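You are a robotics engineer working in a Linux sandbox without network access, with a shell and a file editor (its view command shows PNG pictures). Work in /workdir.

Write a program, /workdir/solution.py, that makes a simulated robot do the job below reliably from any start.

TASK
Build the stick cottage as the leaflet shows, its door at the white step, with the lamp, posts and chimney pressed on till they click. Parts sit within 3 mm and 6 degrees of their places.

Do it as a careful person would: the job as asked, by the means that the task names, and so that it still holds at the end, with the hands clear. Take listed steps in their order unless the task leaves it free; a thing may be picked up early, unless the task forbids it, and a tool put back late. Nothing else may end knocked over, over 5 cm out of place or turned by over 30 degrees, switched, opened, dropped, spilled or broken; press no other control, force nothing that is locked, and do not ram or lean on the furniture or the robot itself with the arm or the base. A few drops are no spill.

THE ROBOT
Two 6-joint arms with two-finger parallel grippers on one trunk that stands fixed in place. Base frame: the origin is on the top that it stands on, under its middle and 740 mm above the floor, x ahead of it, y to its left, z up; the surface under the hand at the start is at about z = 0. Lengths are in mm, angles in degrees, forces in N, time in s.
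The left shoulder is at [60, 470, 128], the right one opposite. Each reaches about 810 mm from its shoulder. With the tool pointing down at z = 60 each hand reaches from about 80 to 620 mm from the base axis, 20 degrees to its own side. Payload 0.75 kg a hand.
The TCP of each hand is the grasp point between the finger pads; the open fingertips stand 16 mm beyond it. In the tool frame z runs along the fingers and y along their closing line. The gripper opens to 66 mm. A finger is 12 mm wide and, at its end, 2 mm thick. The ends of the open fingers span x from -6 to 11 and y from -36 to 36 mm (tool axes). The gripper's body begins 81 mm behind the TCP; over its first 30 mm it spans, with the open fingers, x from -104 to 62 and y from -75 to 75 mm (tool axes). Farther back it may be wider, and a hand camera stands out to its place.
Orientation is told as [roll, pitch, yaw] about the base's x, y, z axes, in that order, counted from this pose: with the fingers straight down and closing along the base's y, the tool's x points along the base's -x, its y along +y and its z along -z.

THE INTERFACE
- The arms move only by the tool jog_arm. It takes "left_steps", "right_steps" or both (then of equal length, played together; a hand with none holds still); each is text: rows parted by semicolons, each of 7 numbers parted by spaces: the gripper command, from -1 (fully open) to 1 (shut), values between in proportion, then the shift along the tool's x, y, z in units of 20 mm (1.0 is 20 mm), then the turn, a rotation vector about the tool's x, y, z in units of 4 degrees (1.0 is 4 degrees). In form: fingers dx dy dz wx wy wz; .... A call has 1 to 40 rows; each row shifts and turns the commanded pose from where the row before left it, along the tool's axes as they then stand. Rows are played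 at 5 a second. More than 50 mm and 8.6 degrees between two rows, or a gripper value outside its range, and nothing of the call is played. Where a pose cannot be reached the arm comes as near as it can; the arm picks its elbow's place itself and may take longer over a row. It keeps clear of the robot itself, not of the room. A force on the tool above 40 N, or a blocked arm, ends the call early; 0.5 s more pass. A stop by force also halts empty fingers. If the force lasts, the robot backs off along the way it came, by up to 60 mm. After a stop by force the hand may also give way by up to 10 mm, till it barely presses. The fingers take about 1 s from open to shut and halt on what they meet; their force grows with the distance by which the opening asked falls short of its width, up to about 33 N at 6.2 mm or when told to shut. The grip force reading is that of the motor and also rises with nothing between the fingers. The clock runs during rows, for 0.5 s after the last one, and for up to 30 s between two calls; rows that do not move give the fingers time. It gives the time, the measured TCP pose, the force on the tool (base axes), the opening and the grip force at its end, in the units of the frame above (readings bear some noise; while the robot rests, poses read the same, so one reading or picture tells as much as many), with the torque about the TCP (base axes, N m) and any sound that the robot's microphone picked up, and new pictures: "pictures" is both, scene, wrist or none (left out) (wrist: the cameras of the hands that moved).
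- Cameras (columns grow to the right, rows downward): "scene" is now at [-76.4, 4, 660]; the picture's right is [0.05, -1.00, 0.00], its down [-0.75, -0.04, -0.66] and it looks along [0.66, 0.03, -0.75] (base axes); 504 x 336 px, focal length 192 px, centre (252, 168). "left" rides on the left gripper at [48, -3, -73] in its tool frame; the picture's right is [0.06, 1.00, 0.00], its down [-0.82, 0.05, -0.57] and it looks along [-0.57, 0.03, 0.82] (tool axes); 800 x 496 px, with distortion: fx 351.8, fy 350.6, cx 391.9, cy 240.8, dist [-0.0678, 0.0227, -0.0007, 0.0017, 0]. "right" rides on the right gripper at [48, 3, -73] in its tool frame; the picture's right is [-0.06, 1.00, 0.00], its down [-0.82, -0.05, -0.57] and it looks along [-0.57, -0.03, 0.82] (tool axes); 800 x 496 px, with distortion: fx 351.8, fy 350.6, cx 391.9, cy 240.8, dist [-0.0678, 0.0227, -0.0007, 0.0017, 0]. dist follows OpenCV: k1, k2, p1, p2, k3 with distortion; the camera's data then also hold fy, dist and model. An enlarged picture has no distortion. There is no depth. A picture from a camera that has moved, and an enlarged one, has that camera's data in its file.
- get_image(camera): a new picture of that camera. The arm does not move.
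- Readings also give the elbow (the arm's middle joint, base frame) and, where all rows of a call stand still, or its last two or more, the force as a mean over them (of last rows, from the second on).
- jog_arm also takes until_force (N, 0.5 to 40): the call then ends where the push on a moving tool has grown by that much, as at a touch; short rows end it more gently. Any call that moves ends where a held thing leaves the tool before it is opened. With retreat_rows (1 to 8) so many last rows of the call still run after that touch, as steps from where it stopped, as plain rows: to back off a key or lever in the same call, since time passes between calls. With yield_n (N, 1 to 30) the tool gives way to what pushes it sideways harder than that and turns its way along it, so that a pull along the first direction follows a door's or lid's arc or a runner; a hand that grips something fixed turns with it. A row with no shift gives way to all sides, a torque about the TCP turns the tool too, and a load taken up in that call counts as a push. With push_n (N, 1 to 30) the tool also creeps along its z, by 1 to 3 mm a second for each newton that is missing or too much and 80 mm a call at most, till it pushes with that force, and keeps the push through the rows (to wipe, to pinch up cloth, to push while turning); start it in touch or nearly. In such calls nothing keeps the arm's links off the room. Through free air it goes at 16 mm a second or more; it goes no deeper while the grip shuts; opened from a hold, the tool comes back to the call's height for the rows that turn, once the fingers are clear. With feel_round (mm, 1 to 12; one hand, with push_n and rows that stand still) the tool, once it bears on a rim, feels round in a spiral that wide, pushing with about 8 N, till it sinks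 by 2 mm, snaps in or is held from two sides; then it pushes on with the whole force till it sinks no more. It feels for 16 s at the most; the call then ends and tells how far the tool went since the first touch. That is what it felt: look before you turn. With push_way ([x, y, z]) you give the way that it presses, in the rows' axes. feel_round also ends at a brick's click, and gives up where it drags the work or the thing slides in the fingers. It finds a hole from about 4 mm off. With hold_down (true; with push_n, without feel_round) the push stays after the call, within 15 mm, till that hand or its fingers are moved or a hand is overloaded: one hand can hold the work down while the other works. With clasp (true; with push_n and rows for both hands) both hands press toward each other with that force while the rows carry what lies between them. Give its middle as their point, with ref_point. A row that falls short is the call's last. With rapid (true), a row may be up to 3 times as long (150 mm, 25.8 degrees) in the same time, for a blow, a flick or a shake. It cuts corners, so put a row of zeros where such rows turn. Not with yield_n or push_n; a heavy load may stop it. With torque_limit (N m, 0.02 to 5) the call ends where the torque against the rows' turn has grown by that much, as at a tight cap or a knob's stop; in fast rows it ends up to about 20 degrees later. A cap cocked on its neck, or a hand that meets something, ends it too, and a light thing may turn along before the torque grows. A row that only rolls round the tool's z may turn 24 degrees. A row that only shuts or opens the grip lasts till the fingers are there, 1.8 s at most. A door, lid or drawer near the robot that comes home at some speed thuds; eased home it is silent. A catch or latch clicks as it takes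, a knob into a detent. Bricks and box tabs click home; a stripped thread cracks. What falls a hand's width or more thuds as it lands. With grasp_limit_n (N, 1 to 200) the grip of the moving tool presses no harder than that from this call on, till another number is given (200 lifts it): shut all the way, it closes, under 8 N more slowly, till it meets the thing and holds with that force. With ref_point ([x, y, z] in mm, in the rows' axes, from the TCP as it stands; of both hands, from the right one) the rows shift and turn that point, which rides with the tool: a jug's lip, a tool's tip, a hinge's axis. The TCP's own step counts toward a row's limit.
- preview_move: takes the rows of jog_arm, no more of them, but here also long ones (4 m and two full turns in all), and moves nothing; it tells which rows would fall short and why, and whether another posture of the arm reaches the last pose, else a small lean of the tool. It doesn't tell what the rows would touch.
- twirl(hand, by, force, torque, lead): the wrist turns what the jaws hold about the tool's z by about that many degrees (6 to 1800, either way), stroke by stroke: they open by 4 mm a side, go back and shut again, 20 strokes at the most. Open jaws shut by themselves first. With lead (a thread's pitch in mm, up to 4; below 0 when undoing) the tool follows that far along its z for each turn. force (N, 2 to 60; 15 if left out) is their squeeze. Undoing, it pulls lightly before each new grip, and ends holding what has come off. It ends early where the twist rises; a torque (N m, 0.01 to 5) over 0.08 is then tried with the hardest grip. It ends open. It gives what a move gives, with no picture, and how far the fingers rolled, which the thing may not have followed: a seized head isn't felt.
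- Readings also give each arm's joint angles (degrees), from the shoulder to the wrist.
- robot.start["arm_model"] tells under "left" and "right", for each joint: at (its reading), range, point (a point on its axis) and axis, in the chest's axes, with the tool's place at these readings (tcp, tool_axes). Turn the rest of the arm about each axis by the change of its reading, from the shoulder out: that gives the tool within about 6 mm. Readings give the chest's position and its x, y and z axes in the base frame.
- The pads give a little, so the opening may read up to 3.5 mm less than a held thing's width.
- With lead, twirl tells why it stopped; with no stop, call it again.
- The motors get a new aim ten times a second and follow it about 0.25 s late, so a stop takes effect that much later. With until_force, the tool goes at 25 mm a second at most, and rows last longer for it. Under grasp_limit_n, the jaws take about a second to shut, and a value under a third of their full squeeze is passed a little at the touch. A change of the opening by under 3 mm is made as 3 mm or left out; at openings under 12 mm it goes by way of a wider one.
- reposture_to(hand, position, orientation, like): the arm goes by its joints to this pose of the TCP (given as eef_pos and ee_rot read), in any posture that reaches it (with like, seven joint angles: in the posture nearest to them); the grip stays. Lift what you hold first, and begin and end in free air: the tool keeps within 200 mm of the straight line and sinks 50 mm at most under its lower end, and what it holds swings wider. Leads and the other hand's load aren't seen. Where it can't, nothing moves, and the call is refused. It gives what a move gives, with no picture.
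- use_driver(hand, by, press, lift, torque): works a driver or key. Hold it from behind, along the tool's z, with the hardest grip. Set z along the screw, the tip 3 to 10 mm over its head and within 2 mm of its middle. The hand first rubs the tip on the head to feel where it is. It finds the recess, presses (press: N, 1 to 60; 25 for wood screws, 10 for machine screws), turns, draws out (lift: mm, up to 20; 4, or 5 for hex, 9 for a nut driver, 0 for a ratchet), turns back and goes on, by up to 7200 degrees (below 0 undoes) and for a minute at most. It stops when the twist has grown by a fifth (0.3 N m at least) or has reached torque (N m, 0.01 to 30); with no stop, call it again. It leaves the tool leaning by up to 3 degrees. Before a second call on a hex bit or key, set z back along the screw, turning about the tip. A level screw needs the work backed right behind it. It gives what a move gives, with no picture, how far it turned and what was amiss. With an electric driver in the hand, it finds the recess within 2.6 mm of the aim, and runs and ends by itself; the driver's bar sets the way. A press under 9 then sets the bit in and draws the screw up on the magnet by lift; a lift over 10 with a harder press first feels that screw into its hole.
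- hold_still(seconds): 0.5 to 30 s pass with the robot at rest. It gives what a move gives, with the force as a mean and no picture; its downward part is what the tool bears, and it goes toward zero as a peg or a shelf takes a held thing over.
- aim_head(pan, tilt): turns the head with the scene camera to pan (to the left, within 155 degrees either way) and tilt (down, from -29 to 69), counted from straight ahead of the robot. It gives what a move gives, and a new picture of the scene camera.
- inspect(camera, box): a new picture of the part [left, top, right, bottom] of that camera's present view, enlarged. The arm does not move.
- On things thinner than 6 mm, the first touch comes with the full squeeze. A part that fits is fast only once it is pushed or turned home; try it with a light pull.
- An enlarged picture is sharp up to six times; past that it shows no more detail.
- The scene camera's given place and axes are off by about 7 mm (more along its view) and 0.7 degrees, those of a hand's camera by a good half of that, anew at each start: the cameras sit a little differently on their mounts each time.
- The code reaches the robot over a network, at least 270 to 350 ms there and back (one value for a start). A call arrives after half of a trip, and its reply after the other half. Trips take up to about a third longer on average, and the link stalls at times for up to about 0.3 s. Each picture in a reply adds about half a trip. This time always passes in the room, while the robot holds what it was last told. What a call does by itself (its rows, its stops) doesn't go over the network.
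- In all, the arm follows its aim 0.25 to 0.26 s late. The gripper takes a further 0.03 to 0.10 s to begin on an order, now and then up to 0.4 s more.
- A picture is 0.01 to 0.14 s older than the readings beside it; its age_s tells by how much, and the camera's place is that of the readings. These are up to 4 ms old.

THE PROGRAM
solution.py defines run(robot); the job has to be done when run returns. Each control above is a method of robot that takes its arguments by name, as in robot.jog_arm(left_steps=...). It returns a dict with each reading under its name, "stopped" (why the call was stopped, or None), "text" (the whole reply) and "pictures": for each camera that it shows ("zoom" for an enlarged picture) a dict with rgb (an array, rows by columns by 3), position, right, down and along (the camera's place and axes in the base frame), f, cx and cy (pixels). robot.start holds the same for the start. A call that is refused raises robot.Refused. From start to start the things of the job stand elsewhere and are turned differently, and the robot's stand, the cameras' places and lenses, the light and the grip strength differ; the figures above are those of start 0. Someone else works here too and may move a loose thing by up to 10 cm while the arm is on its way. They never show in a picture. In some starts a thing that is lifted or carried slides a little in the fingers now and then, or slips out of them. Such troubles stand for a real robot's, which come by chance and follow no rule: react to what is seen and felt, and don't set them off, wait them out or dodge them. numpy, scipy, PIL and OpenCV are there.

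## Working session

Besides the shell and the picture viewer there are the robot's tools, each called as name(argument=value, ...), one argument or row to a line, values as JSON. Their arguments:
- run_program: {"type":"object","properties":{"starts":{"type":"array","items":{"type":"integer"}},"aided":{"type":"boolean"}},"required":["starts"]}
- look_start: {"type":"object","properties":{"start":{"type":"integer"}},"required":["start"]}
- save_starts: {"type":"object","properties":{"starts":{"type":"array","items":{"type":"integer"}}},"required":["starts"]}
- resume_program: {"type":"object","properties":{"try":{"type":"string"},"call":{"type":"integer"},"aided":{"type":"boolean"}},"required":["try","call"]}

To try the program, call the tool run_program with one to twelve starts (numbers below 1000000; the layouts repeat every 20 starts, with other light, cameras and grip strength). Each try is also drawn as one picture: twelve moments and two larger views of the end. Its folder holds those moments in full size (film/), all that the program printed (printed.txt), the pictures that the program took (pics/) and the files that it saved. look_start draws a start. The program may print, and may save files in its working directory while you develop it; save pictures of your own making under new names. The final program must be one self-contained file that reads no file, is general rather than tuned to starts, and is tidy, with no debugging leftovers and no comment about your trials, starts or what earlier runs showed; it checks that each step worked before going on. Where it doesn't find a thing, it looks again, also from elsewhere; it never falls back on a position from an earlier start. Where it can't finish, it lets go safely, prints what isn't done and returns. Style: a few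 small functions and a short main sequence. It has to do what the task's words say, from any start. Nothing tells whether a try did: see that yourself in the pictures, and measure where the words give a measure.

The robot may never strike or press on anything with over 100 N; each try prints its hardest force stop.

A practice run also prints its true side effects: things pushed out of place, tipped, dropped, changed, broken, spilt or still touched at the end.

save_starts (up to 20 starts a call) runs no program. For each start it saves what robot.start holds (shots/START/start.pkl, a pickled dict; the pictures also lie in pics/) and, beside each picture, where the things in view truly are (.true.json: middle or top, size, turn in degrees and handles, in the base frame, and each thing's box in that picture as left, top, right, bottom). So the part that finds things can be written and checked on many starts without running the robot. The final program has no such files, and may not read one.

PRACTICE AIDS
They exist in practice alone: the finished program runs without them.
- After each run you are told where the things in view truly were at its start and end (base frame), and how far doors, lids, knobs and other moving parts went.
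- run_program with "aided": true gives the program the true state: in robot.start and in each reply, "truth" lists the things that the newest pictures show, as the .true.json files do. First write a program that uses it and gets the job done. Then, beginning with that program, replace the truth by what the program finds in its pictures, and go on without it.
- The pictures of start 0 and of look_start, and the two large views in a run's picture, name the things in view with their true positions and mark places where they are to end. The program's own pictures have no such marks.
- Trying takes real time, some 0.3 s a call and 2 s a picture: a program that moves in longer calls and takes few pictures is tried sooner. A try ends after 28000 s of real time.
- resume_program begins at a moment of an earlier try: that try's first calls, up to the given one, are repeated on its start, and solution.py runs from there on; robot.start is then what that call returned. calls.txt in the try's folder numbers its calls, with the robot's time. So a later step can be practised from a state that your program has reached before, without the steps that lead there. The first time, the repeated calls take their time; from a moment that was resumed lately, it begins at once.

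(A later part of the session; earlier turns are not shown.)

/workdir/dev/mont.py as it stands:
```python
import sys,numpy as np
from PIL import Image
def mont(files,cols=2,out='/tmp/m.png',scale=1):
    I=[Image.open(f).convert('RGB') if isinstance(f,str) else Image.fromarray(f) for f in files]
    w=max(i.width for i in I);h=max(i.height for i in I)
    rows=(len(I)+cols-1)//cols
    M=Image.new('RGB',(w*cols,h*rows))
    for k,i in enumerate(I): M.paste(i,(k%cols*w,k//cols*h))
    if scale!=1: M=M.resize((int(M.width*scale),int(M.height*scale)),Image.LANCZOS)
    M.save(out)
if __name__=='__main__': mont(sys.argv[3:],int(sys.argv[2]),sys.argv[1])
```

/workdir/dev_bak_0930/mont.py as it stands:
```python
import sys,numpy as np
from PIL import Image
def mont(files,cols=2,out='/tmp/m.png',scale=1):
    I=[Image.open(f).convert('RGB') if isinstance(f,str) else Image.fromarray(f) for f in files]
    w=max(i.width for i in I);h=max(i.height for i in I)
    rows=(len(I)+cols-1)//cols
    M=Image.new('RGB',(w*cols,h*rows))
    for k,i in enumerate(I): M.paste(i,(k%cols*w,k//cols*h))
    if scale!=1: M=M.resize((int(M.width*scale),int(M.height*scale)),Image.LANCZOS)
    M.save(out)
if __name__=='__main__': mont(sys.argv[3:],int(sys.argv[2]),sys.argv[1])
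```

run_program(
  starts=[5,3],
  aided=true,
)

```text
start 5: the program ran to its end; ended at 779 s after 372 calls; force stops 0; side effects: none; picture: runs/017_start5/film.png
truly, at the start (base frame, mm): cottage plot middle [264.0, -20.0, 29.0], turned -90.0 degrees; plain wall middle [326.0, 285.0, 54.0], turned 0.0 degrees; window wall middle [209.0, 225.0, 54.0], turned 0.0 degrees; window wall middle [326.0, -335.0, 54.0], turned 0.0 degrees; door wall middle [209.0, -335.0, 54.0], turned 0.0 degrees; cottage roof middle [309.0, -215.0, 50.0], turned -90.0 degrees; battery puck lamp middle [174.0, -170.0, 32.0], turned -90.0 degrees; grooved post middle [219.0, 105.0, 59.0], turned -90.0 degrees; grooved post middle [309.0, 105.0, 59.0], turned -90.0 degrees; grooved post middle [219.0, 160.0, 59.0], turned -90.0 degrees; grooved post middle [309.0, 160.0, 59.0], turned -90.0 degrees; chimney stack middle [174.0, -255.0, 34.0], turned -90.0 degrees; blue craft board middle [264.0, -20.0, 16.0], turned -90.0 degrees; stick cottage leaflet middle [546.0, -7.0, 133.0], turned -91.0 degrees
truly, at the end (base frame, mm): cottage plot middle [266.0, -17.0, 29.0], turned -90.0 degrees; plain wall middle [311.0, -17.0, 68.0], turned -90.0 degrees; window wall middle [267.0, 28.0, 68.0], turned -1.0 degrees; window wall middle [266.0, -62.0, 68.0], turned 0.0 degrees; door wall middle [220.0, -16.0, 68.0], turned 90.0 degrees; cottage roof middle [267.0, -19.0, 125.0], turned -90.0 degrees; battery puck lamp middle [266.0, -17.0, 46.0], turned -91.0 degrees; grooved post middle [221.0, -62.0, 63.0], turned -90.0 degrees; grooved post middle [311.0, -63.0, 63.0], turned -92.0 degrees; grooved post middle [221.0, 29.0, 63.0], turned -91.0 degrees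; grooved post middle [311.0, 28.0, 63.0], turned -91.0 degrees; chimney stack middle [267.0, -50.0, 160.0], turned -89.0 degrees; blue craft board middle [264.0, -20.0, 16.0], turned -90.0 degrees; stick cottage leaflet middle [546.0, -7.0, 133.0], turned -91.0 degrees
 0.66 0.23] [-0.55  0.29 -0.92]
   by sight   [ 0.67 -0.18  0.28  0.33 -0.35  0.16]
  in [ 0.79  0.28  0.91 -0.01  0.14  0.1 ] [4.7, 12.4, 2.8] None
  press 4 [0.4  0.1  0.42 0.2  0.15 0.18] [4.0, 11.9, 5.1] None 
     plot [ 2.5   3.2  -0.67] 0.74 [-0. -0.  0.] [ 0.18 -1.36  0.16] [-1.71  0.25  0.23]
  FINAL roof [ 0.92 -0.39  0.47  0.15 -0.45  0.29] 0.48
===== chimney lean 0 t 680.3
  seen [ 0.12 -0.29  0.    0.03  0.02 -0.  ] 0.85 hand [ -0.48  -2.33 -41.19   0.44  -0.64  -0.49]
  seen [-0.08 -0.03 -0.    0.21 -0.01 -0.09] 0.86 hand [ 0.47  0.61  0.22  0.15  0.23 -0.29]
  held [-0.15  1.3   0.67  0.46  0.35 -0.25] 0.84 w 16.7
     plot [ 2.88  3.45 -0.34] 0.46 [-0.2   0.06  0.01] [ 0.31 -0.51  0.11] [-1.89 -0.07 -0.19]
     held change [ 0.45 -0.17 -0.28 -0.79 -0.7  -1.15] 0.65 [-0.07 -0.08  0.13] [ 0.29  0.52 -0.06] [-0.09 -0.07 -0.01]
   by sight   [-0.3  -0.03  0.86  0.45  0.52  1.48]
   by reading [-0.33 -0.76 -0.38  0.04 -0.09  0.2 ]
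   by reading [ 0.66  0.23 -0.07  0.03  0.    0.21]
   by reading [-0.29  0.64  0.04  0.03  0.1   0.31]
     plot [ 2.85  3.53 -0.36] 0.46 [-0.27  0.08 -0.07] [ 0.33 -0.31  0.09] [-1.87 -0.22 -0.2 ]
     held change [ 0.15  0.04 -0.03  0.02 -0.39 -0.04] 0.68 [-0.08 -0.09  0.14] [ 0.12  0.84 -0.01] [-0.06 -0.02  0.06]
   by sight   [-0.52  0.7   0.06  0.    0.51  0.38]
   by reading [-0.46 -0.74  0.18  0.1   0.6   0.37]
   by reading [ 1.18 -0.05 -0.88 -0.09  0.31  0.18]
   by reading [-0.39  0.24  0.76  0.11  0.42  0.28]
     plot [ 2.78  3.44 -0.41] 0.47 [-0.31  0.09 -0.09] [ 0.38 -0.4   0.13] [-1.79 -0.12 -0.12]
     held change [ 0.15  0.   -0.1  -0.08 -0.34 -0.08] 0.65 [-0.1  -0.14  0.24] [0.22 0.95 0.05] [ 0.03 -0.14  0.09]
   by sight   [-0.72  0.12  0.91  0.19  0.77  0.34]
   by reading [-0.53 -0.17 -1.03 -0.02  0.77  0.13]
     plot [ 2.87  3.54 -0.43] 0.45 [-0.22  0.04 -0.03] [ 0.3  -0.36  0.16] [-1.96 -0.21 -0.2 ]
     held change [-0.2   0.03  0.35  0.48  0.36  0.15] 0.73 [-0.04  0.01 -0.03] [0.11 0.33 0.05] [-0.15 -0.    0.04]
   by sight   [-0.18 -0.11 -1.39 -0.51  0.42 -0.03]
  in [ 0.96 -0.11  5.14  1.05 -0.78 -0.01] [3.9, 8.6, 6.3] None
  press 6 [ 0.25 -1.65  3.42  0.95 -0.78 -0.04] [1.2, 1.1, 2.5] None 
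  press 20 [ 0.09 -1.97 -1.82  0.64 -0.61  0.02] [-0.4, 2.0, 13.5] None 
  press 26 [ 0.22 -1.87 -2.8   0.62 -0.41 -0.09] [0.0, 0.4, 17.5] None SNAP
     plot [ 2.87  3.31 -0.48] 0.44 [-0.34 -0.05  0.06] [ 0.3   0.35 -0.  ] [-1.86 -0.01  0.22]
  FINAL chimney [ 0.41 -2.07 -2.95 -0.89 -0.38 -0.39] 0.78

start 3: the program crashed; ended at 8 s after 4 calls; force stops 0; side effects: none; picture: runs/017_start3/film.png
truly, at the start (base frame, mm): cottage plot middle [364.0, -70.0, 29.0], turned -90.0 degrees; plain wall middle [426.0, 235.0, 54.0], turned 0.0 degrees; window wall middle [309.0, 175.0, 54.0], turned 0.0 degrees; window wall middle [426.0, -385.0, 54.0], turned 0.0 degrees; door wall middle [309.0, -385.0, 54.0], turned 0.0 degrees; cottage roof middle [409.0, -265.0, 50.0], turned -90.0 degrees; battery puck lamp middle [274.0, -220.0, 32.0], turned -90.0 degrees; grooved post middle [319.0, 55.0, 59.0], turned -90.0 degrees; grooved post middle [409.0, 55.0, 59.0], turned -90.0 degrees; grooved post middle [319.0, 110.0, 59.0], turned -90.0 degrees; grooved post middle [409.0, 110.0, 59.0], turned -90.0 degrees; chimney stack middle [274.0, -305.0, 34.0], turned -90.0 degrees; blue craft board middle [364.0, -70.0, 16.0], turned -90.0 degrees; stick cottage leaflet middle [643.0, -95.0, 133.0], turned -88.0 degrees
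truly, at the end (base frame, mm): cottage plot middle [364.0, -70.0, 29.0], turned -90.0 degrees; plain wall middle [426.0, 235.0, 54.0], turned 0.0 degrees; window wall middle [309.0, 175.0, 54.0], turned 0.0 degrees; window wall middle [426.0, -385.0, 54.0], turned 0.0 degrees; door wall middle [309.0, -385.0, 54.0], turned 0.0 degrees; cottage roof middle [409.0, -265.0, 50.0], turned -90.0 degrees; battery puck lamp middle [274.0, -220.0, 32.0], turned -90.0 degrees; grooved post middle [319.0, 55.0, 59.0], turned -90.0 degrees; grooved post middle [409.0, 55.0, 59.0], turned -90.0 degrees; grooved post middle [319.0, 110.0, 59.0], turned -90.0 degrees; grooved post middle [409.0, 110.0, 59.0], turned -90.0 degrees; chimney stack middle [274.0, -305.0, 34.0], turned -90.0 degrees; blue craft board middle [364.0, -70.0, 16.0], turned -90.0 degrees; stick cottage leaflet middle [643.0, -95.0, 133.0], turned -88.0 degrees
      no grid right
Traceback (most recent call last):
  File "solution.py", line 781, in run
    site = Site(robot)
  File "solution.py", line 605, in __init__
    self.stand_by(hand)
    ~~~~~~~~~~~~~^^^^^^
  File "solution.py", line 640, in stand_by
    self.travel(hand, post)
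    ~~~~~~~~~~~^^^^^^^^^^^^
  File "solution.py", line 631, in travel
    hand.go(start, end, goal)
            ^^^^^
UnboundLocalError: cannot access local variable 'start' where it is not associated with a value
```

```bash
cd /workdir; cut -c1-170 runs/017_start5/printed.txt | head -150
```

```text
scene True [-4.67  1.36  6.84  0.26  0.34 -0.46]
===== lamp lean 0 t 14.2
  seen [-0.16 -0.3  -0.   -0.07 -0.25  0.05] 0.56 hand [  1.86   5.7  -33.6   -0.48   0.74   0.41]
  seen [-0.04  0.15 -0.   -0.02 -0.08  0.  ] 0.45 hand [ 0.6   0.82 -0.05  0.08  0.01 -0.13]
  held [ 1.54  0.06  1.08  0.51 -1.26 -0.15] 0.53 w 38.4
     plot [0.09 0.08 0.27] 0.56 [-0.01  0.   -0.16] [ 0.96 -3.1  -0.96] [-0.15 -0.25 -0.25]
     held change [ 0.09 -0.04 -0.05  0.13  0.01 -0.11] 0.42 [ 0.06  0.05 -0.32] [-1.27 -0.1   0.21] [ 0.31 -0.34  0.03]
   by sight   [-1.57 -1.97 -0.29 -0.22 -0.06  0.67]
   by reading [-0.05 -0.23 -0.11 -0.31 -0.07  0.79]
     plot [0.06 0.1  0.24] 0.55 [-0.14 -0.   -0.24] [ 0.47 -3.65 -0.22] [-0.15 -0.26 -0.22]
     held change [ 0.05 -0.02 -0.27 -0.27  0.19  0.01] 0.42 [-0.05  0.02 -0.02] [ 0.98  0.37 -0.15] [ 0.35 -0.39  0.05]
   by sight   [-0.28 -0.12  0.15 -0.01 -0.24  0.75]
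  in [ 0.59 -0.39  0.34  0.01  0.12 -0.72] [-0.6, 1.4, 3.6] None
  press 6 [ 0.71 -0.34 -0.04  0.11  0.12 -0.73] [-0.8, -1.1, 8.8] None 
  press 20 [ 0.41 -0.44 -0.84  0.11  0.12 -0.74] [-1.2, -2.1, 19.5] None SNAP
     plot [ 0.11 -0.15  0.24] 0.56 [-0.13  0.04 -0.16] [ 0.59  1.36 -0.27] [-0.14 -0.2  -0.18]
  FINAL lamp [ 0.08 -0.08  2.4   0.08 -2.35  0.42] 0.41
===== back right post lean 10 t 7.6
  seen [-0.03  0.26 -0.   -0.09  0.01 -0.56] 0.62 hand [ -9.13   0.1  -43.41  -0.17  -0.04  -0.19]
  seen [-0.04 -0.49  0.    0.25 -0.01 -0.15] 0.58 hand [ 0.11 -0.07 -0.74  0.17  0.11 -0.32]
  held [ 0.64  0.68  0.4   0.16 -0.57 -0.03] 0.56 w 15.0
     plot [ 0.56 -0.27 -0.01] 0.54 [-0.15  0.05  0.02] [0.38 2.58 0.22] [-0.93 -0.01 -0.01]
     held change [ 0.43 -1.26 -0.19 -1.1  -0.12  2.22] 0.66 [-0.07 -0.18 -0.41] [0.55 2.19 0.92] [0.12 0.1  0.04]
   by sight   [-2.21  2.55  2.14  1.05 -0.06 -2.35]
   by reading [ 0.43  0.06 -1.08  0.31 -0.   -0.09]
     plot [ 0.54 -0.35 -0.03] 0.54 [-0.22  0.   -0.01] [0.39 2.54 0.23] [-0.89  0.01  0.01]
     held change [-0.11  0.34  1.76  0.26  0.12  0.23] 0.62 [-0.04 -0.29 -1.98] [ 0.34  1.58 -0.43] [-0.77  0.09 -0.59]
   by sight   [ 0.52 -0.42 -2.85  0.02 -0.12 -0.32]
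   by reading [ 0.73 -0.42  1.03 -0.38 -0.12 -0.22]
   by reading [-0.08 -0.36 -1.16 -0.18 -0.12 -0.23]
     plot [ 0.52 -0.31 -0.03] 0.54 [-0.15  0.08 -0.05] [0.33 2.39 0.21] [-0.86 -0.02  0.01]
     held change [-0.03 -0.01 -0.01  0.16  0.03 -0.12] 0.62 [-0.02 -0.31 -2.23] [ 0.28  1.22 -0.41] [-0.62  0.05 -0.48]
   by sight   [ 0.   -0.24 -1.17 -0.35 -0.15 -0.11]
  in [ 1.31 -0.39  2.66 -0.15 -0.26  0.3 ] [6.8, -13.4, 3.1] None
  press 6 [ 0.79  0.97  2.77  0.15 -0.16  0.29] [2.9, -5.6, 4.4] None 
  press 20 [ 0.68  1.19  1.37  0.15 -0.16  0.28] [4.9, -10.0, 17.4] None SNAP
     plot [ 1.82 -0.31  0.29] 0.53 [-0.27  0.06 -0.04] [0.25 2.31 0.11] [-1.04  0.07 -0.04]
  FINAL back right post [-0.02 -0.33  0.6  -0.42 -0.16 -1.16] 0.66
===== front right post lean 0 t 133.6
  seen [-0.16  0.2   0.    0.09 -0.05  0.52] 0.79 hand [  1.57  -4.12 -47.6    1.21   0.08   0.93]
  seen [ 0.07 -0.03 -0.   -0.09 -0.08 -0.29] 0.74 hand [ 1.83  0.42 -0.39 -0.18  0.02 -0.12]
  held [ 2.72 -1.    1.16 -0.99 -0.27 -0.18] 0.77 w 15.3
     plot [1.52 0.03 0.49] 0.63 [-0.49  0.1  -0.2 ] [ 0.49  1.89 -0.18] [-0.22 -0.19 -0.18]
     held change [ 1.25  0.05 -1.28  0.01 -0.44 -0.49] 0.67 [-0.59 -0.06  0.62] [0.17 1.15 0.18] [ 0.1  -0.39  0.  ]
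   by sight   [-1.16 -0.29  7.75 -0.62  0.25  0.78]
   by reading [ 0.73 -0.82  4.46 -1.01  0.02  0.86]
   by reading [ 0.58 -0.58  0.27 -0.09 -0.03 -0.15]
   by reading [-0.04 -0.08  0.47 -0.1   0.07 -0.05]
     plot [1.54 1.08 0.14] 0.64 [-0.4   0.1  -0.22] [ 0.44  1.77 -0.16] [-0.19 -0.33 -0.21]
     held change [-0.13  0.28 -0.41  0.25  0.19 -0.03] 0.69 [-0.53 -0.04  0.68] [0.   2.1  1.95] [ 0.36 -0.61  0.14]
   by sight   [-0.13  1.05  0.93 -0.33 -0.09 -0.34]
   by reading [ 0.05  1.14 -3.37 -0.13 -0.08 -0.45]
   by reading [ 0.87 -0.45  2.14 -0.12 -0.18 -0.32]
   by reading [-1.25 -2.61 -0.97 -0.43 -0.1  -0.43]
   by reading [ 0.38  3.06  0.04 -0.02 -0.17 -0.35]
  in [ 0.35 -1.09  5.68 -0.35 -0.16  0.19] [4.7, -13.2, 4.5] None
  press 6 [-0.82  2.63  2.77  0.34 -0.01  0.27] [-4.8, 13.1, -2.3] None 
  press 20 [-0.03  3.24 -2.12  0.64 -0.09  0.25] [1.3, -6.9, 15.9] None SNAP
     plot [ 2.35  2.3  -0.66] 0.65 [-0.35  0.05 -0.15] [ 0.63  1.94 -0.25] [-0.17 -0.05 -0.1 ]
  FINAL front right post [ 0.66 -0.18  0.5  -0.27  0.21  1.68] 0.64
===== back left post lean 0 t 210.4
  seen [ 0.24  0.16  0.   -0.02 -0.19 -0.14] 0.82 hand [  2.01   0.67 -50.7    0.8    0.06  -0.38]
  seen [-0.1  -0.22 -0.    0.02 -0.16  0.1 ] 0.75 hand [-0.85  0.71  1.16  0.15  0.07  0.12]
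  held [-0.46 -0.08  1.14 -0.08 -0.37  0.19] 0.79 w 15.0
     plot [ 2.5   2.24 -0.74] 0.55 [ 0.08  0.33 -0.32] [0.43 2.24 0.04] [-1.02  0.12  0.09]
     held change [ 0.28  0.04 -1.44 -0.1   0.42  0.57] 0.77 [-0.37 -0.01  0.33] [0.21 0.82 1.4 ] [-0.08 -0.18  0.4 ]
   by sight   [-1.71  0.04  1.07  0.3  -0.15 -0.64]
   by reading [-0.26 -0.45  0.86  0.39  0.05 -0.53]
     plot [ 2.48  2.27 -0.63] 0.54 [ 0.16  0.62 -0.5 ] [ 0.42  2.19 -0.08] [-0.98  0.06 -0.01]
     held change [-0.13 -0.02 -0.12  0.01  0.03  0.03] 0.74 [-0.24  0.02  0.22] [0.17 0.73 1.36] [-0.18 -0.33  0.29]
   by sight   [-0.12 -0.22  1.    0.39  0.01 -0.48]
  in [ 0.44  0.18  0.31 -0.4  -0.01  0.54] [1.1, -0.1, 2.9] None
  press 6 [ 0.21  0.61 -0.59 -0.3   0.09  0.53] [1.7, -3.5, 7.6] None 
  press 20 [ 0.23  0.18 -1.88 -0.5  -0.01  0.43] [-1.5, 0.8, 17.9] None SNAP
     plot [ 2.33  3.58 -0.67] 0.54 [ 0.08  0.8  -0.48] [ 0.44  2.23 -0.04] [-1.02  0.04  0.01]
  FINAL back left post [ 0.87  0.23 -1.44  0.01 -0.47  0.41] 0.69
===== front left post lean 0 t 262.6
  seen [-0.06 -0.04  0.   -0.11 -0.13  0.03] 0.79 hand [  0.6    0.21 -39.8    0.08  -0.02   0.21]
  seen [-0.15 -0.16 -0.   -0.13  0.13 -0.46] 0.81 hand [ 0.03 -0.19  0.4  -0.32 -0.07 -0.63]
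  held [-0.06 -0.82  1.53 -0.76 -0.42  0.24] 0.8 w 15.3
     plot [ 2.18  3.62 -0.56] 0.58 [-0.22  0.11  0.01] [ 0.75  2.19 -0.36] [-0.19 -0.09 -0.11]
     held change [ 0.06  0.59 -0.93  0.32  0.29  2.34] 0.67 [ 0.18  0.04 -0.26] [-0.05  0.99  0.9 ] [ 0.06 -0.04  0.06]
   by sight   [-2.37  1.11 -0.17 -0.05  0.07 -1.89]
   by reading [-0.75  0.73  0.23  0.22 -0.03 -0.29]
   by reading [ 0.24 -0.69  0.43 -0.28 -0.03 -0.29]
   by reading [ 0.06 -0.39  0.73 -0.28 -0.13 -0.29]
     plot [ 2.26  3.56 -0.63] 0.58 [-0.26  0.1   0.  ] [ 0.7  2.2 -0.3] [-0.29  0.04  0.03]
     held change [ 0.56  0.1  -1.    0.14 -0.06 -1.72] 0.68 [-0.35 -0.06  0.47] [-0.01  1.08  1.86] [-3.05 -0.49 -1.48]
   by sight   [-0.29 -0.5   1.76 -0.42 -0.07  1.37]
   by reading [-1.23 -1.24  0.76 -0.19  0.13  0.07]
   by reading [ 1.6   1.5  -0.53 -0.09  0.03  0.26]
   by reading [-0.74  0.83 -1.54  0.5   0.14  0.36]
   by reading [0.4  0.04 0.36 0.21 0.04 0.37]
     plot [ 2.23  3.47 -0.67] 0.55 [-0.36  0.05  0.02] [ 0.73  2.3  -0.26] [-0.27  0.14  0.08]
     held change [ 0.28  0.11 -0.41  0.12 -0.05 -0.53] 0.65 [-0.56 -0.08  0.89] [-0.01  1.34  2.21] [-2.99 -0.38 -1.48]
   by sight   [ 0.06 -0.24  0.83  0.07  0.1   0.85]
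  in [ 0.85  0.14 -0.21  0.03 -0.09 -0.79] [-0.7, -0.5, 2.6] None
  press 6 [ 0.76  0.22 -1.8  -0.07 -0.19 -0.8 ] [1.2, -3.6, 9.9] None 
  press 20 [ 0.73  0.35 -3.    0.02 -0.09 -0.8 ] [0.6, -3.2, 22.3] None SNAP
     plot [ 2.25  3.5  -0.61] 0.59 [-0.25  0.12 -0.02] [ 0.76  2.26 -0.32] [-0.27 -0.   -0.04]
  FINAL front left post [-0.18  0.95 -0.69 -0.09  0.13  4.91] 0.69
===== plain wall lean 10 t 340.6
  seen [-0.22  0.2   0.   -0.07  0.   -0.11] 0.89 hand [ -6.23  -0.16 -38.84   0.18  -0.1   -0.44]
  seen [ 0.02 -0.19  0.   -0.11  0.2   0.07] 0.86 hand [-1.18  0.99 -0.23 -0.21 -0.53 -0.23]
  held [-1.3  -0.6   0.48 -0.51  0.5  -0.1 ] 0.97 w 2.7
     plot [ 2.67  3.7  -0.98] 0.58 [-0.2  -0.12  0.08] [0.29 1.96 0.18] [-1.26 -0.17  0.27]
     held change [ 0.49  1.74  0.01  1.36 -0.59  0.45] 0.69 [ 0.23  0.05 -0.82] [0.37 0.22 0.01] [-0.07 -0.46 -0.7 ]
   by sight   [-2.9   1.64 -1.02  0.97  1.46 -0.7 ]
   by reading [ 0.41 -0.35 -0.32  0.01 -0.02 -0.26]
     plot [ 2.64  3.74 -1.1 ] 0.58 [-0.28  0.1   0.16] [0.31 1.82 0.29] [-1.3  -0.21  0.29]
     held change [ 0.38  0.03  0.03 -0.01 -0.2  -0.14] 0.66 [ 0.06 -0.02 -0.43] [0.72 0.15 0.08] [-0.01 -0.36 -0.75]
   by sight   [ 0.41 -0.12 -0.3   0.18 -0.03 -0.22]
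  in [-1.42  0.18 51.14 -0.19 -0.21  0.4 ] [-5.0, 10.0, -2.4] None
     plot [ 2.67  4.42 -0.78] 0.57 [-0.34  0.36  0.24] [0.34 1.51 0.2 ] [-1.21 -0.24  0.28]
     held change [ 0.24 -0.3  -0.64 -1.17 -0.13 -0.24] 0.66 [ 0.48 -0.93 -1.75] [-0.73  0.15 -0.08] [ 0.01 -0.17 -0.18]
  in by sight [-0.28 -0.12 50.52 -1.38 -0.32 -0.15]
  down [ 1.6   0.52  1.5   0.08  0.24 -0.19] [0.7, 0.0, 3.5] None
  press 4 [ 1.5   0.52  0.21  0.19  0.14 -0.08] [1.6, -0.7, 7.8] None 
     plot [ 3.12  3.45 -1.04] 0.57 [-0.38  0.58  0.32] [0.27 2.02 0.06] [-1.44 -0.08  0.17]
  FINAL plain wall [ 0.26  0.13 -0.2   0.12 -0.33 -0.4 ] 0.57
===== left window wall lean 0 t 399.4
  seen [-0.16  0.35  0.    0.01 -0.   -0.13] 0.97 hand [ -0.9   -1.21 -40.15   0.67   0.19  -0.25]
  seen [ 0.16 -0.35 -0.   -0.12  0.06  0.08] 0.96 hand [ 0.56 -0.57  0.25  0.    0.22 -0.12]
  held [ 1.9  -0.61  1.83 -0.55 -0.67 -0.26] 0.98 w 1.7
     plot [ 3.5   3.38 -0.96] 0.63 [-0.68  0.28  0.19] [ 0.09  1.53 -0.1 ] [-1.69  0.06  0.09]
     held change [ 0.51  0.75  0.08  0.66 -0.43  0.39] 0.72 [ 0.03  0.1  -0.5 ] [ 0.23  3.95 -0.46] [-0.45 -0.25 -0.22]
   by sight   [-1.48  1.91  0.11 -0.63  0.26 -0.23]
   by reading [ 1.28 -0.17 -0.42 -0.33  0.47 -0.19]
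   by reading [-1.21  0.43 -1.09 -0.33  0.27 -0.1 ]
   by reading [ 0.27 -0.06  0.48 -0.13  0.47 -0.17]
     plot [ 3.44  3.34 -1.  ] 0.63 [-0.78  0.04  0.37] [ 0.14  1.83 -0.06] [-1.78  0.14  0.18]
     held change [ 0.02  0.07 -0.09  0.06  0.02 -0.13] 0.73 [-0.01  0.02 -0.03] [ 0.41  4.1  -0.46] [-0.36 -0.12 -0.16]
   by sight   [ 0.25 -0.22  0.67 -0.22  0.47 -0.06]
  in [-1.13  1.58 52.06  0.43 -0.35  0.15] [-4.8, 7.4, -1.9] None
     plot [ 3.2   3.81 -0.91] 0.59 [-0.99  0.53  0.12] [ 0.17  1.45 -0.03] [-1.59  0.02  0.17]
     held change [0.5  0.07 0.55 0.06 0.23 0.29] 0.75 [-0.8   0.14 -0.72] [ 0.07  3.5  -0.99] [-0.82 -0.36 -0.47]
  in by sight [-0.29  1.06 52.63  0.46 -0.13  0.35]
  down [ 1.01 -1.09  0.58  0.06 -0.13  0.18] [-0.9, -0.3, 5.3] None
  press 4 [ 1.01 -1.31  0.38 -0.14 -0.14  0.18] [1.8, -3.5, 11.1] None 
     plot [ 3.45  3.23 -0.87] 0.58 [-1.05  0.16 -0.03] [ 0.15  2.04 -0.17] [-1.25 -0.04  0.13]
  FINAL left window wall [-1.25 -0.02  0.53 -0.03  0.06 -0.25] 0.89
===== right window wall lean 0 t 73.9
  seen [-0.44 -0.04  0.   -0.02  0.   -0.  ] 0.74 hand [ -3.82   0.22 -39.55  -0.14  -0.13   0.43]
  seen [ 0.43 -0.22 -0.   -0.22  0.24 -0.06] 0.95 hand [ 1.42  0.77 -0.27 -0.21 -0.04  0.14]
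  held [ 0.68 -1.6   0.23 -1.34  0.48 -0.02] 0.99 w 2.0
     plot [ 3.39  3.11 -0.73] 0.59 [-1.12 -0.29 -0.21] [ 0.56 -2.63 -0.06] [-1.79  0.07 -0.16]
     held change [ 1.65  1.3   1.37  1.05 -1.01 -0.28] 0.77 [-0.4  -0.1  -1.84] [ 0.31 -3.01 -0.43] [-0.56  0.24 -0.32]
   by sight   [-3.02 -3.72 -2.83 -1.15  1.11  0.64]
   by reading [-1.2   0.13  0.12  0.15  0.02 -0.1 ]
   by reading [ 1.17  0.51  1.01  0.06 -0.09 -0.09]
```

View /workdir/runs/017_start5/film.png

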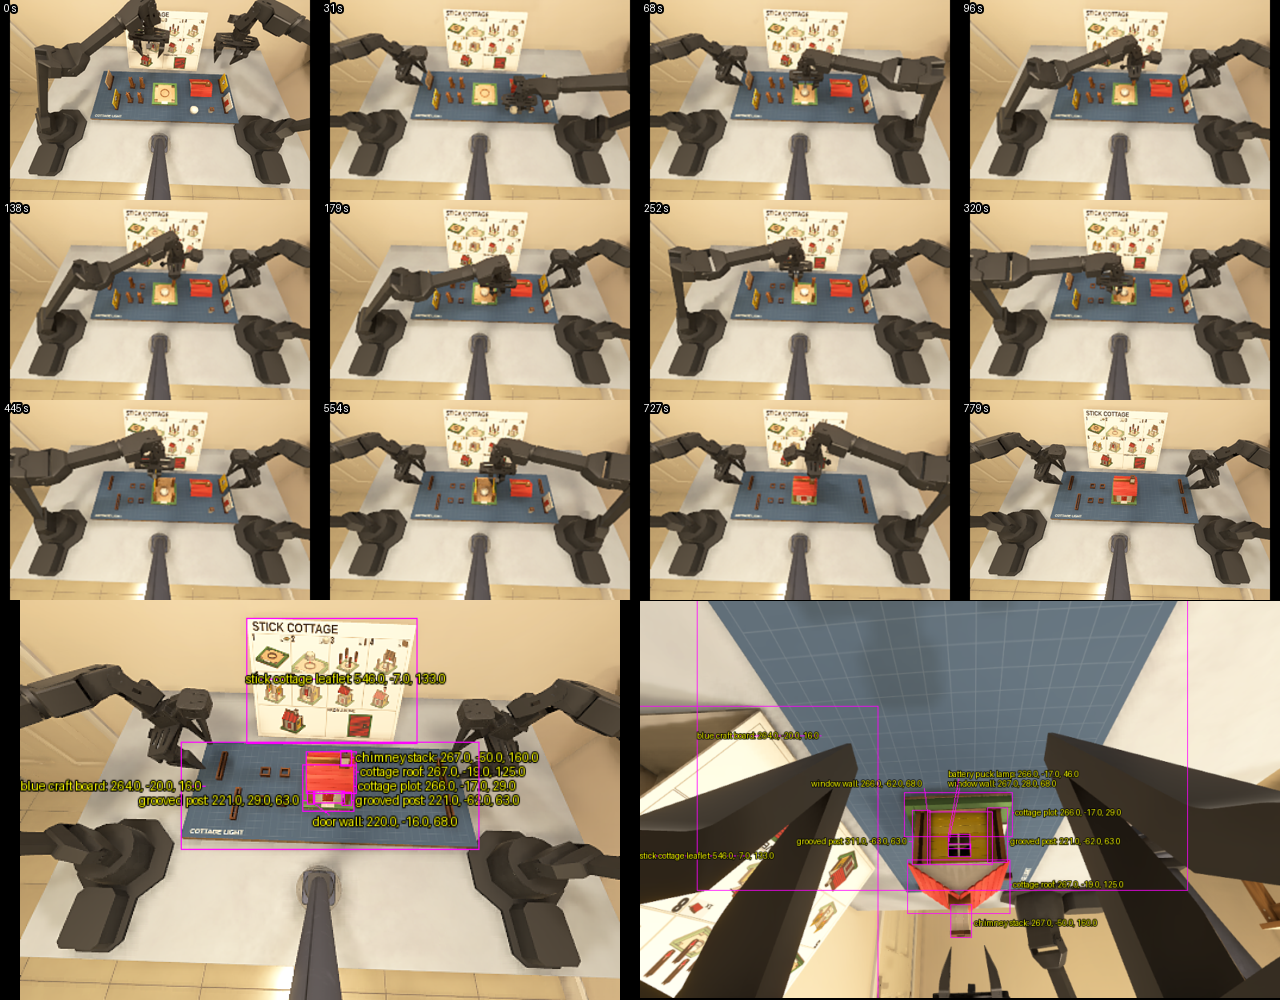

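```bash
cd /workdir/runs/017_start5; head -20 calls.txt | cut -c1-250; ls | head -70 | tr '\n' ' '; ls pics | head -12; cat pics/$(ls pics | grep zoom | grep json | grep -v true | sed -n 2p); cd ../..; ./py dev/mont.py /tmp/a.png 1 runs/017_start5/k004*.jpg runs/017_start5/$(ls runs/017_start5 | grep plain_wall.jpg | sed -n 2p)
```

```text
1 0.4 s get_image
2 1.4 s get_image
3 7.6 s jog_arm
4 7.9 s get_image
5 14.2 s jog_arm
6 14.5 s get_image
7 15.3 s inspect
8 18.1 s jog_arm
9 24.0 s jog_arm
10 24.3 s get_image
11 28.8 s jog_arm
12 30.8 s jog_arm
13 31.1 s get_image
14 33.3 s jog_arm
15 33.6 s get_image
16 35.9 s jog_arm
17 39.4 s jog_arm
18 43.4 s jog_arm
19 43.7 s get_image
20 44.3 s inspect
calls.txt film film.png k001_lamp.jpg k002_lamp.jpg k003_lamp_final.jpg k004_back_right_post.jpg k005_back_right_post.jpg k006_back_right_post.jpg k007_back_right_post_final.jpg k008_front_right_post.jpg k009_front_right_post.jpg k010_front_right_post_final.jpg k011_back_left_post.jpg k012_back_left_post.jpg k013_back_left_post_final.jpg k014_front_left_post.jpg k015_front_left_post.jpg k016_front_left_post.jpg k017_front_left_post_final.jpg k018_plain_wall.jpg k019_plain_wall.jpg k020_plain_wall.jpg k021_plain_wall_final.jpg k022_left_window_wall.jpg k023_left_window_wall.jpg k024_left_window_wall.jpg k025_left_window_wall_final.jpg k026_right_window_wall.jpg k027_right_window_wall.jpg k028_right_window_wall.jpg k029_right_window_wall_final.jpg k030_door_wall.jpg k031_door_wall.jpg k032_door_wall.jpg k033_door_wall.jpg k034_door_wall_final.jpg k035_roof.jpg k036_roof.jpg k037_roof.jpg k038_roof_final.jpg k039_chimney.jpg k040_chimney.jpg k041_chimney.jpg k042_chimney.jpg k043_chimney_final.jpg pics printed.txt solution.py 000_left.json
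000_left.png
000_right.json
000_right.png
000_scene.json
000_scene.png
001_left.json
001_left.png
002_right.json
002_right.png
005_left.json
005_left.png
{"position": [253.4, 330.8, 220.5], "right": [0.992, 0.1153, -0.0527], "down": [0.1084, -0.5557, 0.8242], "along": [0.0658, -0.8233, -0.5638], "f": 984.6, "cx": 418.3, "cy": 103.2, "age_s": 0.023}
```

View /tmp/a.png

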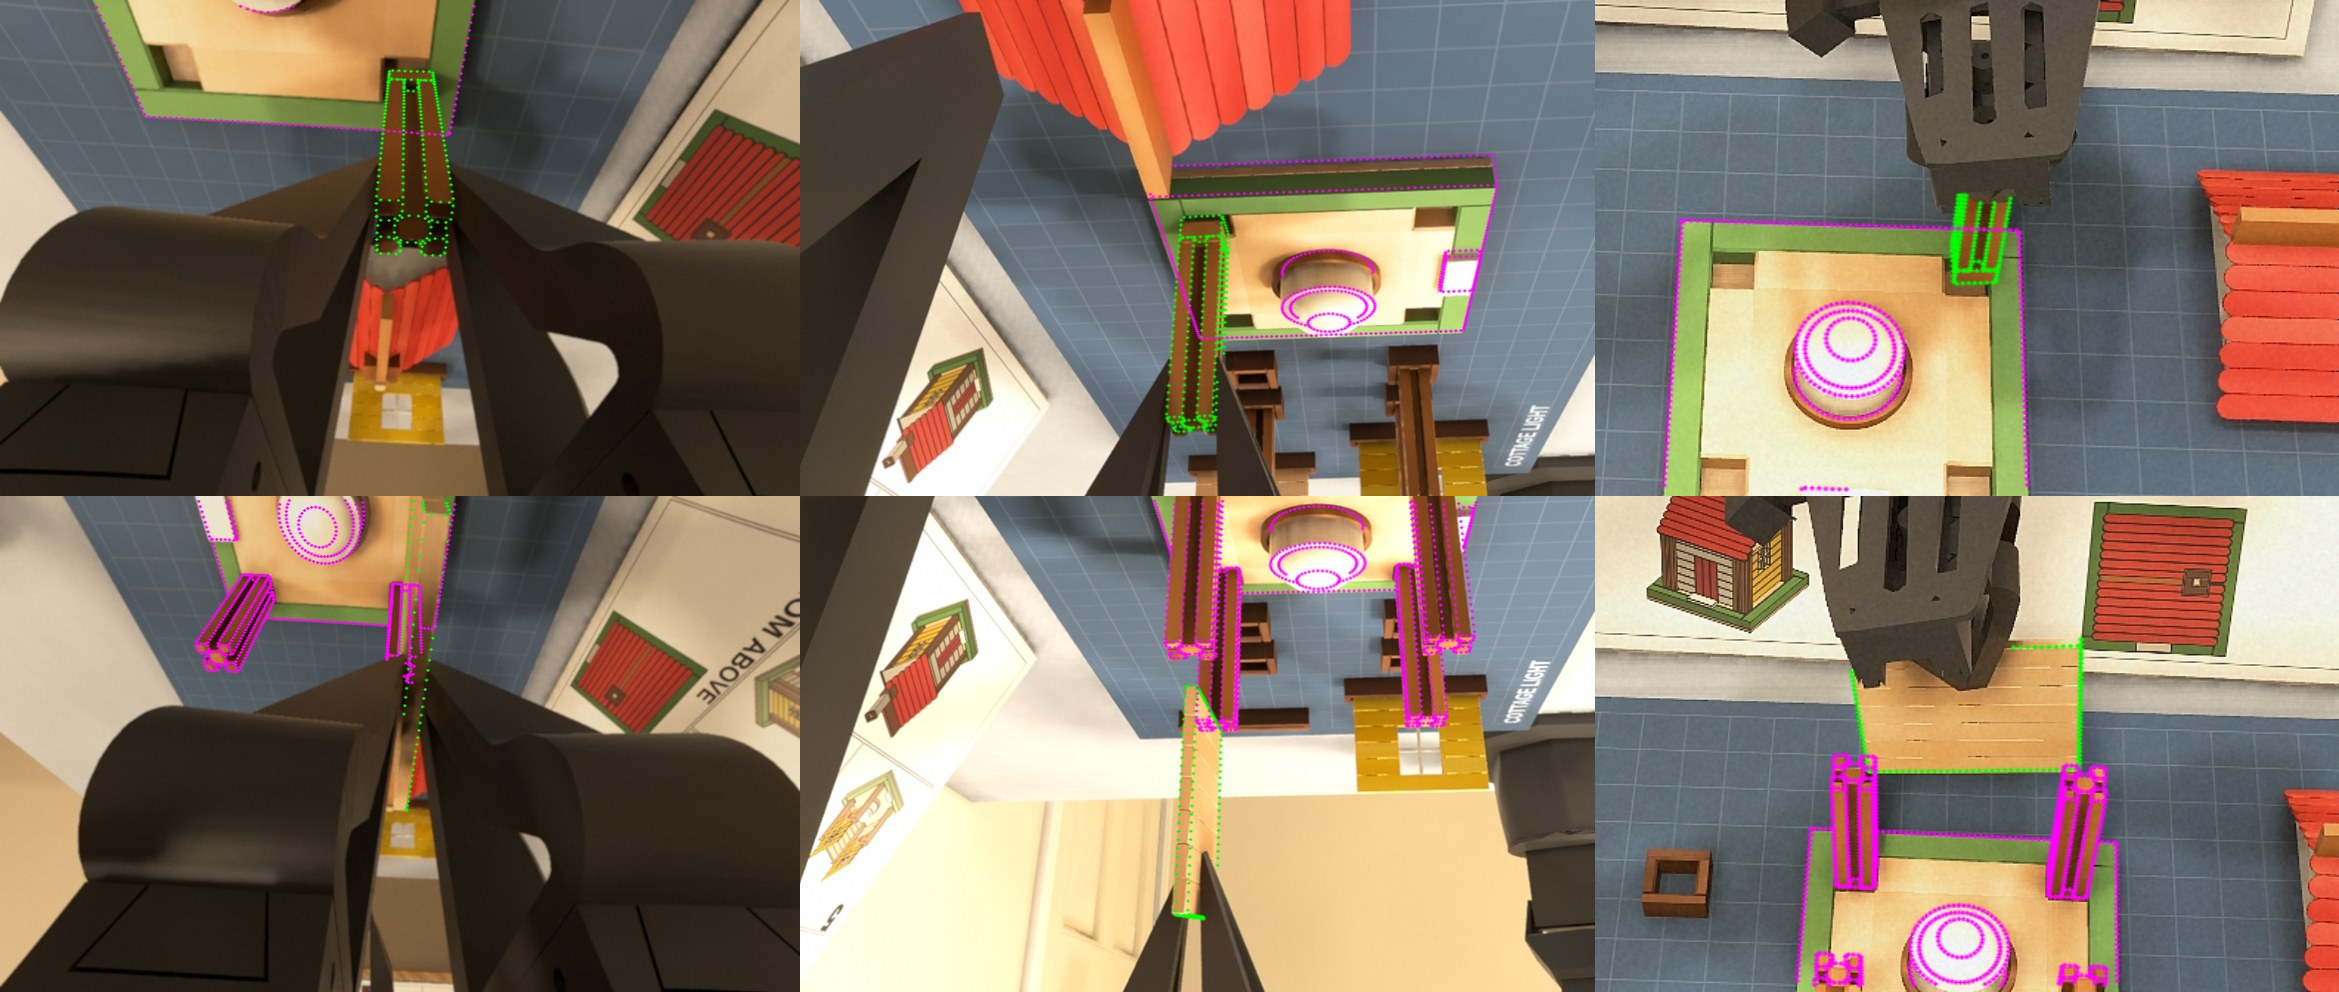

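```bash
cd /workdir; ls runs/017_start5/pics | grep png | head -40 | tr '\n' ' '; cat > dev/pic.py <<'E'
from v1 import *
import json
def load(f):
    d=json.load(open(f+'.json')); d['rgb']=cv2.imread(f+'.png')[...,::-1]; return d
E
./py - <<'E'
from pic import *
import glob
R='runs/017_start5/pics/'
fs=sorted(f[:-4] for f in glob.glob(R+'*.png'))
for f in fs[3:36]:
    d=load(f); print(f[-12:],d['rgb'].shape,d['position'],d['along'],d['f'],d.get('fy'),d['cx'],d['cy'])
E
```

```text
000_left.png 000_right.png 000_scene.png 001_left.png 002_right.png 005_left.png 008_right.png 009_zoom.png 013_right.png 017_right.png 019_right.png 025_right.png 026_zoom.png 027_zoom.png 030_right.png 031_zoom.png 032_zoom.png 041_right.png 042_zoom.png 043_zoom.png 048_right.png 052_left.png 056_left.png 058_left.png 063_left.png 064_zoom.png 065_zoom.png 068_left.png 070_zoom.png 071_zoom.png 075_left.png 076_zoom.png 077_zoom.png 086_left.png 087_zoom.png 088_zoom.png 092_left.png 096_left.png 098_left.png 103_left.png ics/001_left (496, 800, 3) [300.7, 49.6, 300.0] [0.5658, 0.0456, -0.8233] 351.8 350.6 391.9 240.8
cs/002_right (496, 800, 3) [278.3, -260.7, 304.4] [0.5657, -0.0426, -0.8236] 351.8 350.6 391.9 240.8
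ics/005_left (496, 800, 3) [253.5, 329.8, 222.9] [0.0676, -0.8248, -0.5614] 351.8 350.6 391.9 240.8
cs/008_right (496, 800, 3) [267.4, -374.1, 220.7] [-0.0237, 0.7814, -0.6235] 351.8 350.6 391.9 240.8
ics/009_zoom (336, 504, 3) [-94.0, 1.8, 640.2] [0.4445, 0.0119, -0.8957] 795.8 None 226.2 206.8
cs/013_right (496, 800, 3) [135.7, -168.4, 147.8] [0.5928, -0.0308, -0.8048] 351.8 350.6 391.9 240.8
cs/017_right (496, 800, 3) [135.6, -173.4, 113.8] [0.6019, -0.0288, -0.7981] 351.8 350.6 391.9 240.8
cs/019_right (496, 800, 3) [135.2, -174.0, 112.1] [0.5992, -0.0354, -0.7999] 351.8 350.6 391.9 240.8
cs/025_right (496, 800, 3) [227.3, -19.5, 136.4] [0.5816, -0.053, -0.8118] 351.8 350.6 391.9 240.8
ics/026_zoom (499, 800, 3) [253.4, 330.8, 220.5] [0.0658, -0.8233, -0.5638] 984.6 None 418.3 103.2
ics/027_zoom (336, 504, 3) [-94.0, 1.8, 640.2] [0.4444, 0.0119, -0.8957] 1187.1 None 216.2 253.4
cs/030_right (496, 800, 3) [225.9, -21.1, 136.3] [0.5823, -0.0524, -0.8112] 351.8 350.6 391.9 240.8
ics/031_zoom (499, 800, 3) [253.5, 330.8, 220.4] [0.0656, -0.8233, -0.5639] 987.9 None 419.7 101.3
ics/032_zoom (336, 504, 3) [-94.0, 1.8, 640.2] [0.4444, 0.0119, -0.8957] 1193.7 None 210.5 251.1
cs/041_right (496, 800, 3) [225.5, -22.7, 158.3] [0.5818, -0.0639, -0.8109] 351.8 350.6 391.9 240.8
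ics/042_zoom (499, 800, 3) [253.6, 330.8, 220.2] [0.0653, -0.8232, -0.5641] 975.6 None 421.0 75.9
ics/043_zoom (336, 504, 3) [-94.0, 1.8, 640.2] [0.4445, 0.0119, -0.8957] 1168.0 None 208.6 260.1
cs/048_right (496, 800, 3) [267.8, -376.7, 220.9] [-0.032, 0.791, -0.611] 351.8 350.6 391.9 240.8
ics/052_left (496, 800, 3) [303.5, 161.7, 201.0] [0.0555, -0.7105, -0.7015] 351.8 350.6 391.9 240.8
ics/056_left (496, 800, 3) [304.0, 161.8, 157.8] [0.0519, -0.7054, -0.7069] 351.8 350.6 391.9 240.8
ics/058_left (496, 800, 3) [303.3, 161.5, 156.1] [0.0516, -0.7077, -0.7047] 351.8 350.6 391.9 240.8
ics/063_left (496, 800, 3) [306.6, -8.5, 173.0] [0.0474, -0.7081, -0.7045] 351.8 350.6 391.9 240.8
ics/064_zoom (499, 800, 3) [266.9, -377.4, 220.5] [-0.0316, 0.7907, -0.6114] 903.9 None 513.5 176.5
ics/065_zoom (336, 504, 3) [-94.0, 1.8, 640.2] [0.4444, 0.0119, -0.8957] 1248.5 None 124.6 318.6
ics/068_left (496, 800, 3) [306.4, -7.4, 176.8] [0.0196, -0.7003, -0.7137] 351.8 350.6 391.9 240.8
ics/070_zoom (499, 800, 3) [266.9, -377.5, 220.6] [-0.0313, 0.7907, -0.6114] 900.9 None 506.4 167.5
ics/071_zoom (336, 504, 3) [-94.0, 1.8, 640.2] [0.4444, 0.0119, -0.8957] 1248.5 None 127.4 318.6
ics/075_left (496, 800, 3) [307.0, -8.0, 175.3] [0.0185, -0.6983, -0.7156] 351.8 350.6 391.9 240.8
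ics/076_zoom (499, 800, 3) [266.8, -377.5, 220.7] [-0.0309, 0.7907, -0.6114] 903.9 None 508.1 166.0
ics/077_zoom (336, 504, 3) [-94.0, 1.8, 640.2] [0.4444, 0.0119, -0.8957] 1248.5 None 127.4 318.6
ics/086_left (496, 800, 3) [306.9, -5.3, 199.4] [0.0243, -0.6964, -0.7172] 351.8 350.6 391.9 240.8
ics/087_zoom (499, 800, 3) [266.8, -377.6, 220.8] [-0.0305, 0.7908, -0.6114] 895.9 None 507.3 156.1
ics/088_zoom (336, 504, 3) [-94.0, 1.8, 640.2] [0.4445, 0.0119, -0.8957] 1234.3 None 126.0 322.6
```

```bash
cd /workdir; cat > dev/e6.py <<'E'
def run(robot):
    r=robot.get_image(camera='left'); print(list(r.keys())); print(r['text'][:600])
    r=robot.inspect(camera='left',box=[100,100,300,224]); print(list(r.keys())); print(r['text'][:400])
    r=robot.jog_arm(left_steps='-1 0 0 0.5 0 0 0',pictures='both'); print(list(r.keys()), list(r['pictures'])); print(r['text'][:1500])
    r=robot.hold_still(seconds=.5); print(list(r.keys()))
E
./mk e6.py
```

```text
(no output)
```

run_program(
  starts=[5],
  aided=true,
)

```text
start 5: the program ran to its end; ended at 4 s after 4 calls; force stops 0; side effects: none; picture: runs/018_start5/film.png
truly, at the start (base frame, mm): cottage plot middle [264.0, -20.0, 29.0], turned -90.0 degrees; plain wall middle [326.0, 285.0, 54.0], turned 0.0 degrees; window wall middle [209.0, 225.0, 54.0], turned 0.0 degrees; window wall middle [326.0, -335.0, 54.0], turned 0.0 degrees; door wall middle [209.0, -335.0, 54.0], turned 0.0 degrees; cottage roof middle [309.0, -215.0, 50.0], turned -90.0 degrees; battery puck lamp middle [174.0, -170.0, 32.0], turned -90.0 degrees; grooved post middle [219.0, 105.0, 59.0], turned -90.0 degrees; grooved post middle [309.0, 105.0, 59.0], turned -90.0 degrees; grooved post middle [219.0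, 160.0, 59.0], turned -90.0 degrees; grooved post middle [309.0, 160.0, 59.0], turned -90.0 degrees; chimney stack middle [174.0, -255.0, 34.0], turned -90.0 degrees; blue craft board middle [264.0, -20.0, 16.0], turned -90.0 degrees; stick cottage leaflet middle [546.0, -7.0, 133.0], turned -91.0 degrees
truly, at the end (base frame, mm): cottage plot middle [264.0, -20.0, 29.0], turned -90.0 degrees; plain wall middle [326.0, 285.0, 54.0], turned 0.0 degrees; window wall middle [209.0, 225.0, 54.0], turned 0.0 degrees; window wall middle [326.0, -335.0, 54.0], turned 0.0 degrees; door wall middle [209.0, -335.0, 54.0], turned 0.0 degrees; cottage roof middle [309.0, -215.0, 50.0], turned -90.0 degrees; battery puck lamp middle [174.0, -170.0, 32.0], turned -90.0 degrees; grooved post middle [219.0, 105.0, 59.0], turned -90.0 degrees; grooved post middle [309.0, 105.0, 59.0], turned -90.0 degrees; grooved post middle [219.0, 160.0, 59.0], turned -90.0 degrees; grooved post middle [309.0, 160.0, 59.0], turned -90.0 degrees; chimney stack middle [174.0, -255.0, 34.0], turned -90.0 degrees; blue craft board middle [264.0, -20.0, 16.0], turned -90.0 degrees; stick cottage leaflet middle [546.0, -7.0, 133.0], turned -91.0 degrees
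['stopped', 'text', 'taken', 'truth', 'pictures']
taken
['stopped', 'text', '3.74 times; it has an f, cx and cy of its own', 'truth', 'pictures']
3.74 times; it has an f, cx and cy of its own
['stopped', 'text', 'time', 'left_eef_pos', 'left_ee_rot', 'left_contact_force', 'left_torque', 'left_gripper_width', 'left_grasp_force', 'left_joint angles', 'left_elbow', 'right_eef_pos', 'right_ee_rot', 'right_contact_force', 'right_torque', 'right_gripper_width', 'right_grasp_force', 'right_joint angles', 'right_elbow', "left joints allow a turn about the tool's z of", 'chest position', 'chest axes', 'head pan, tilt', 'truth', 'pictures'] ['scene', 'left']
time: 1.9
left_eef_pos: [349.4, 53.5, 210.9]
left_ee_rot: [1.6, 1.2, -0.4]
left_contact_force: [8.3, -12.2, 4.9]
left_torque: [0.08, 0.06, 0.01]
left_gripper_width: 66.0
left_grasp_force: 0.0
left_joint angles: [55.2, 35.6, 0.0, 40.2, 0.1, 106.2, 54.7]
left_elbow: [187.1, 286.9, 337.2]
right_eef_pos: [324.6, -264.3, 230.9]
right_ee_rot: [-0.8, 0.7, 0.2]
right_contact_force: [-1.2, -1.3, -0.6]
right_torque: [0.05, 0.04, 0.01]
right_gripper_width: 66.0
right_grasp_force: 0.0
right_joint angles: [38.0, -3.9, 0.0, 94.1, -0.1, 90.9, 37.7]
right_elbow: [91.1, -446.1, 431.0]
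left joints allow a turn about the tool's z of: [230.0, -120.0]
chest position: [-0.1, -0.0, 128.0]
chest axes: [[1.0, 0.0, 0.0], [0.0, 1.0, 0.0], [0.0, 0.0, 1.0]]
head pan, tilt: [1.5, 63.6]
['stopped', 'text', 'time', 'left_eef_pos', 'left_ee_rot', 'left_contact_force', 'left_mean force', 'left_torque', 'left_gripper_width', 'left_grasp_force', 'left_joint angles', 'left_elbow', 'right_eef_pos', 'right_ee_rot', 'right_contact_force', 'right_mean force', 'right_torque', 'right_gripper_width', 'right_grasp_force', 'right_joint angles', 'right_elbow', 'chest position', 'chest axes', 'head pan, tilt', 'truth', 'pictures']
```

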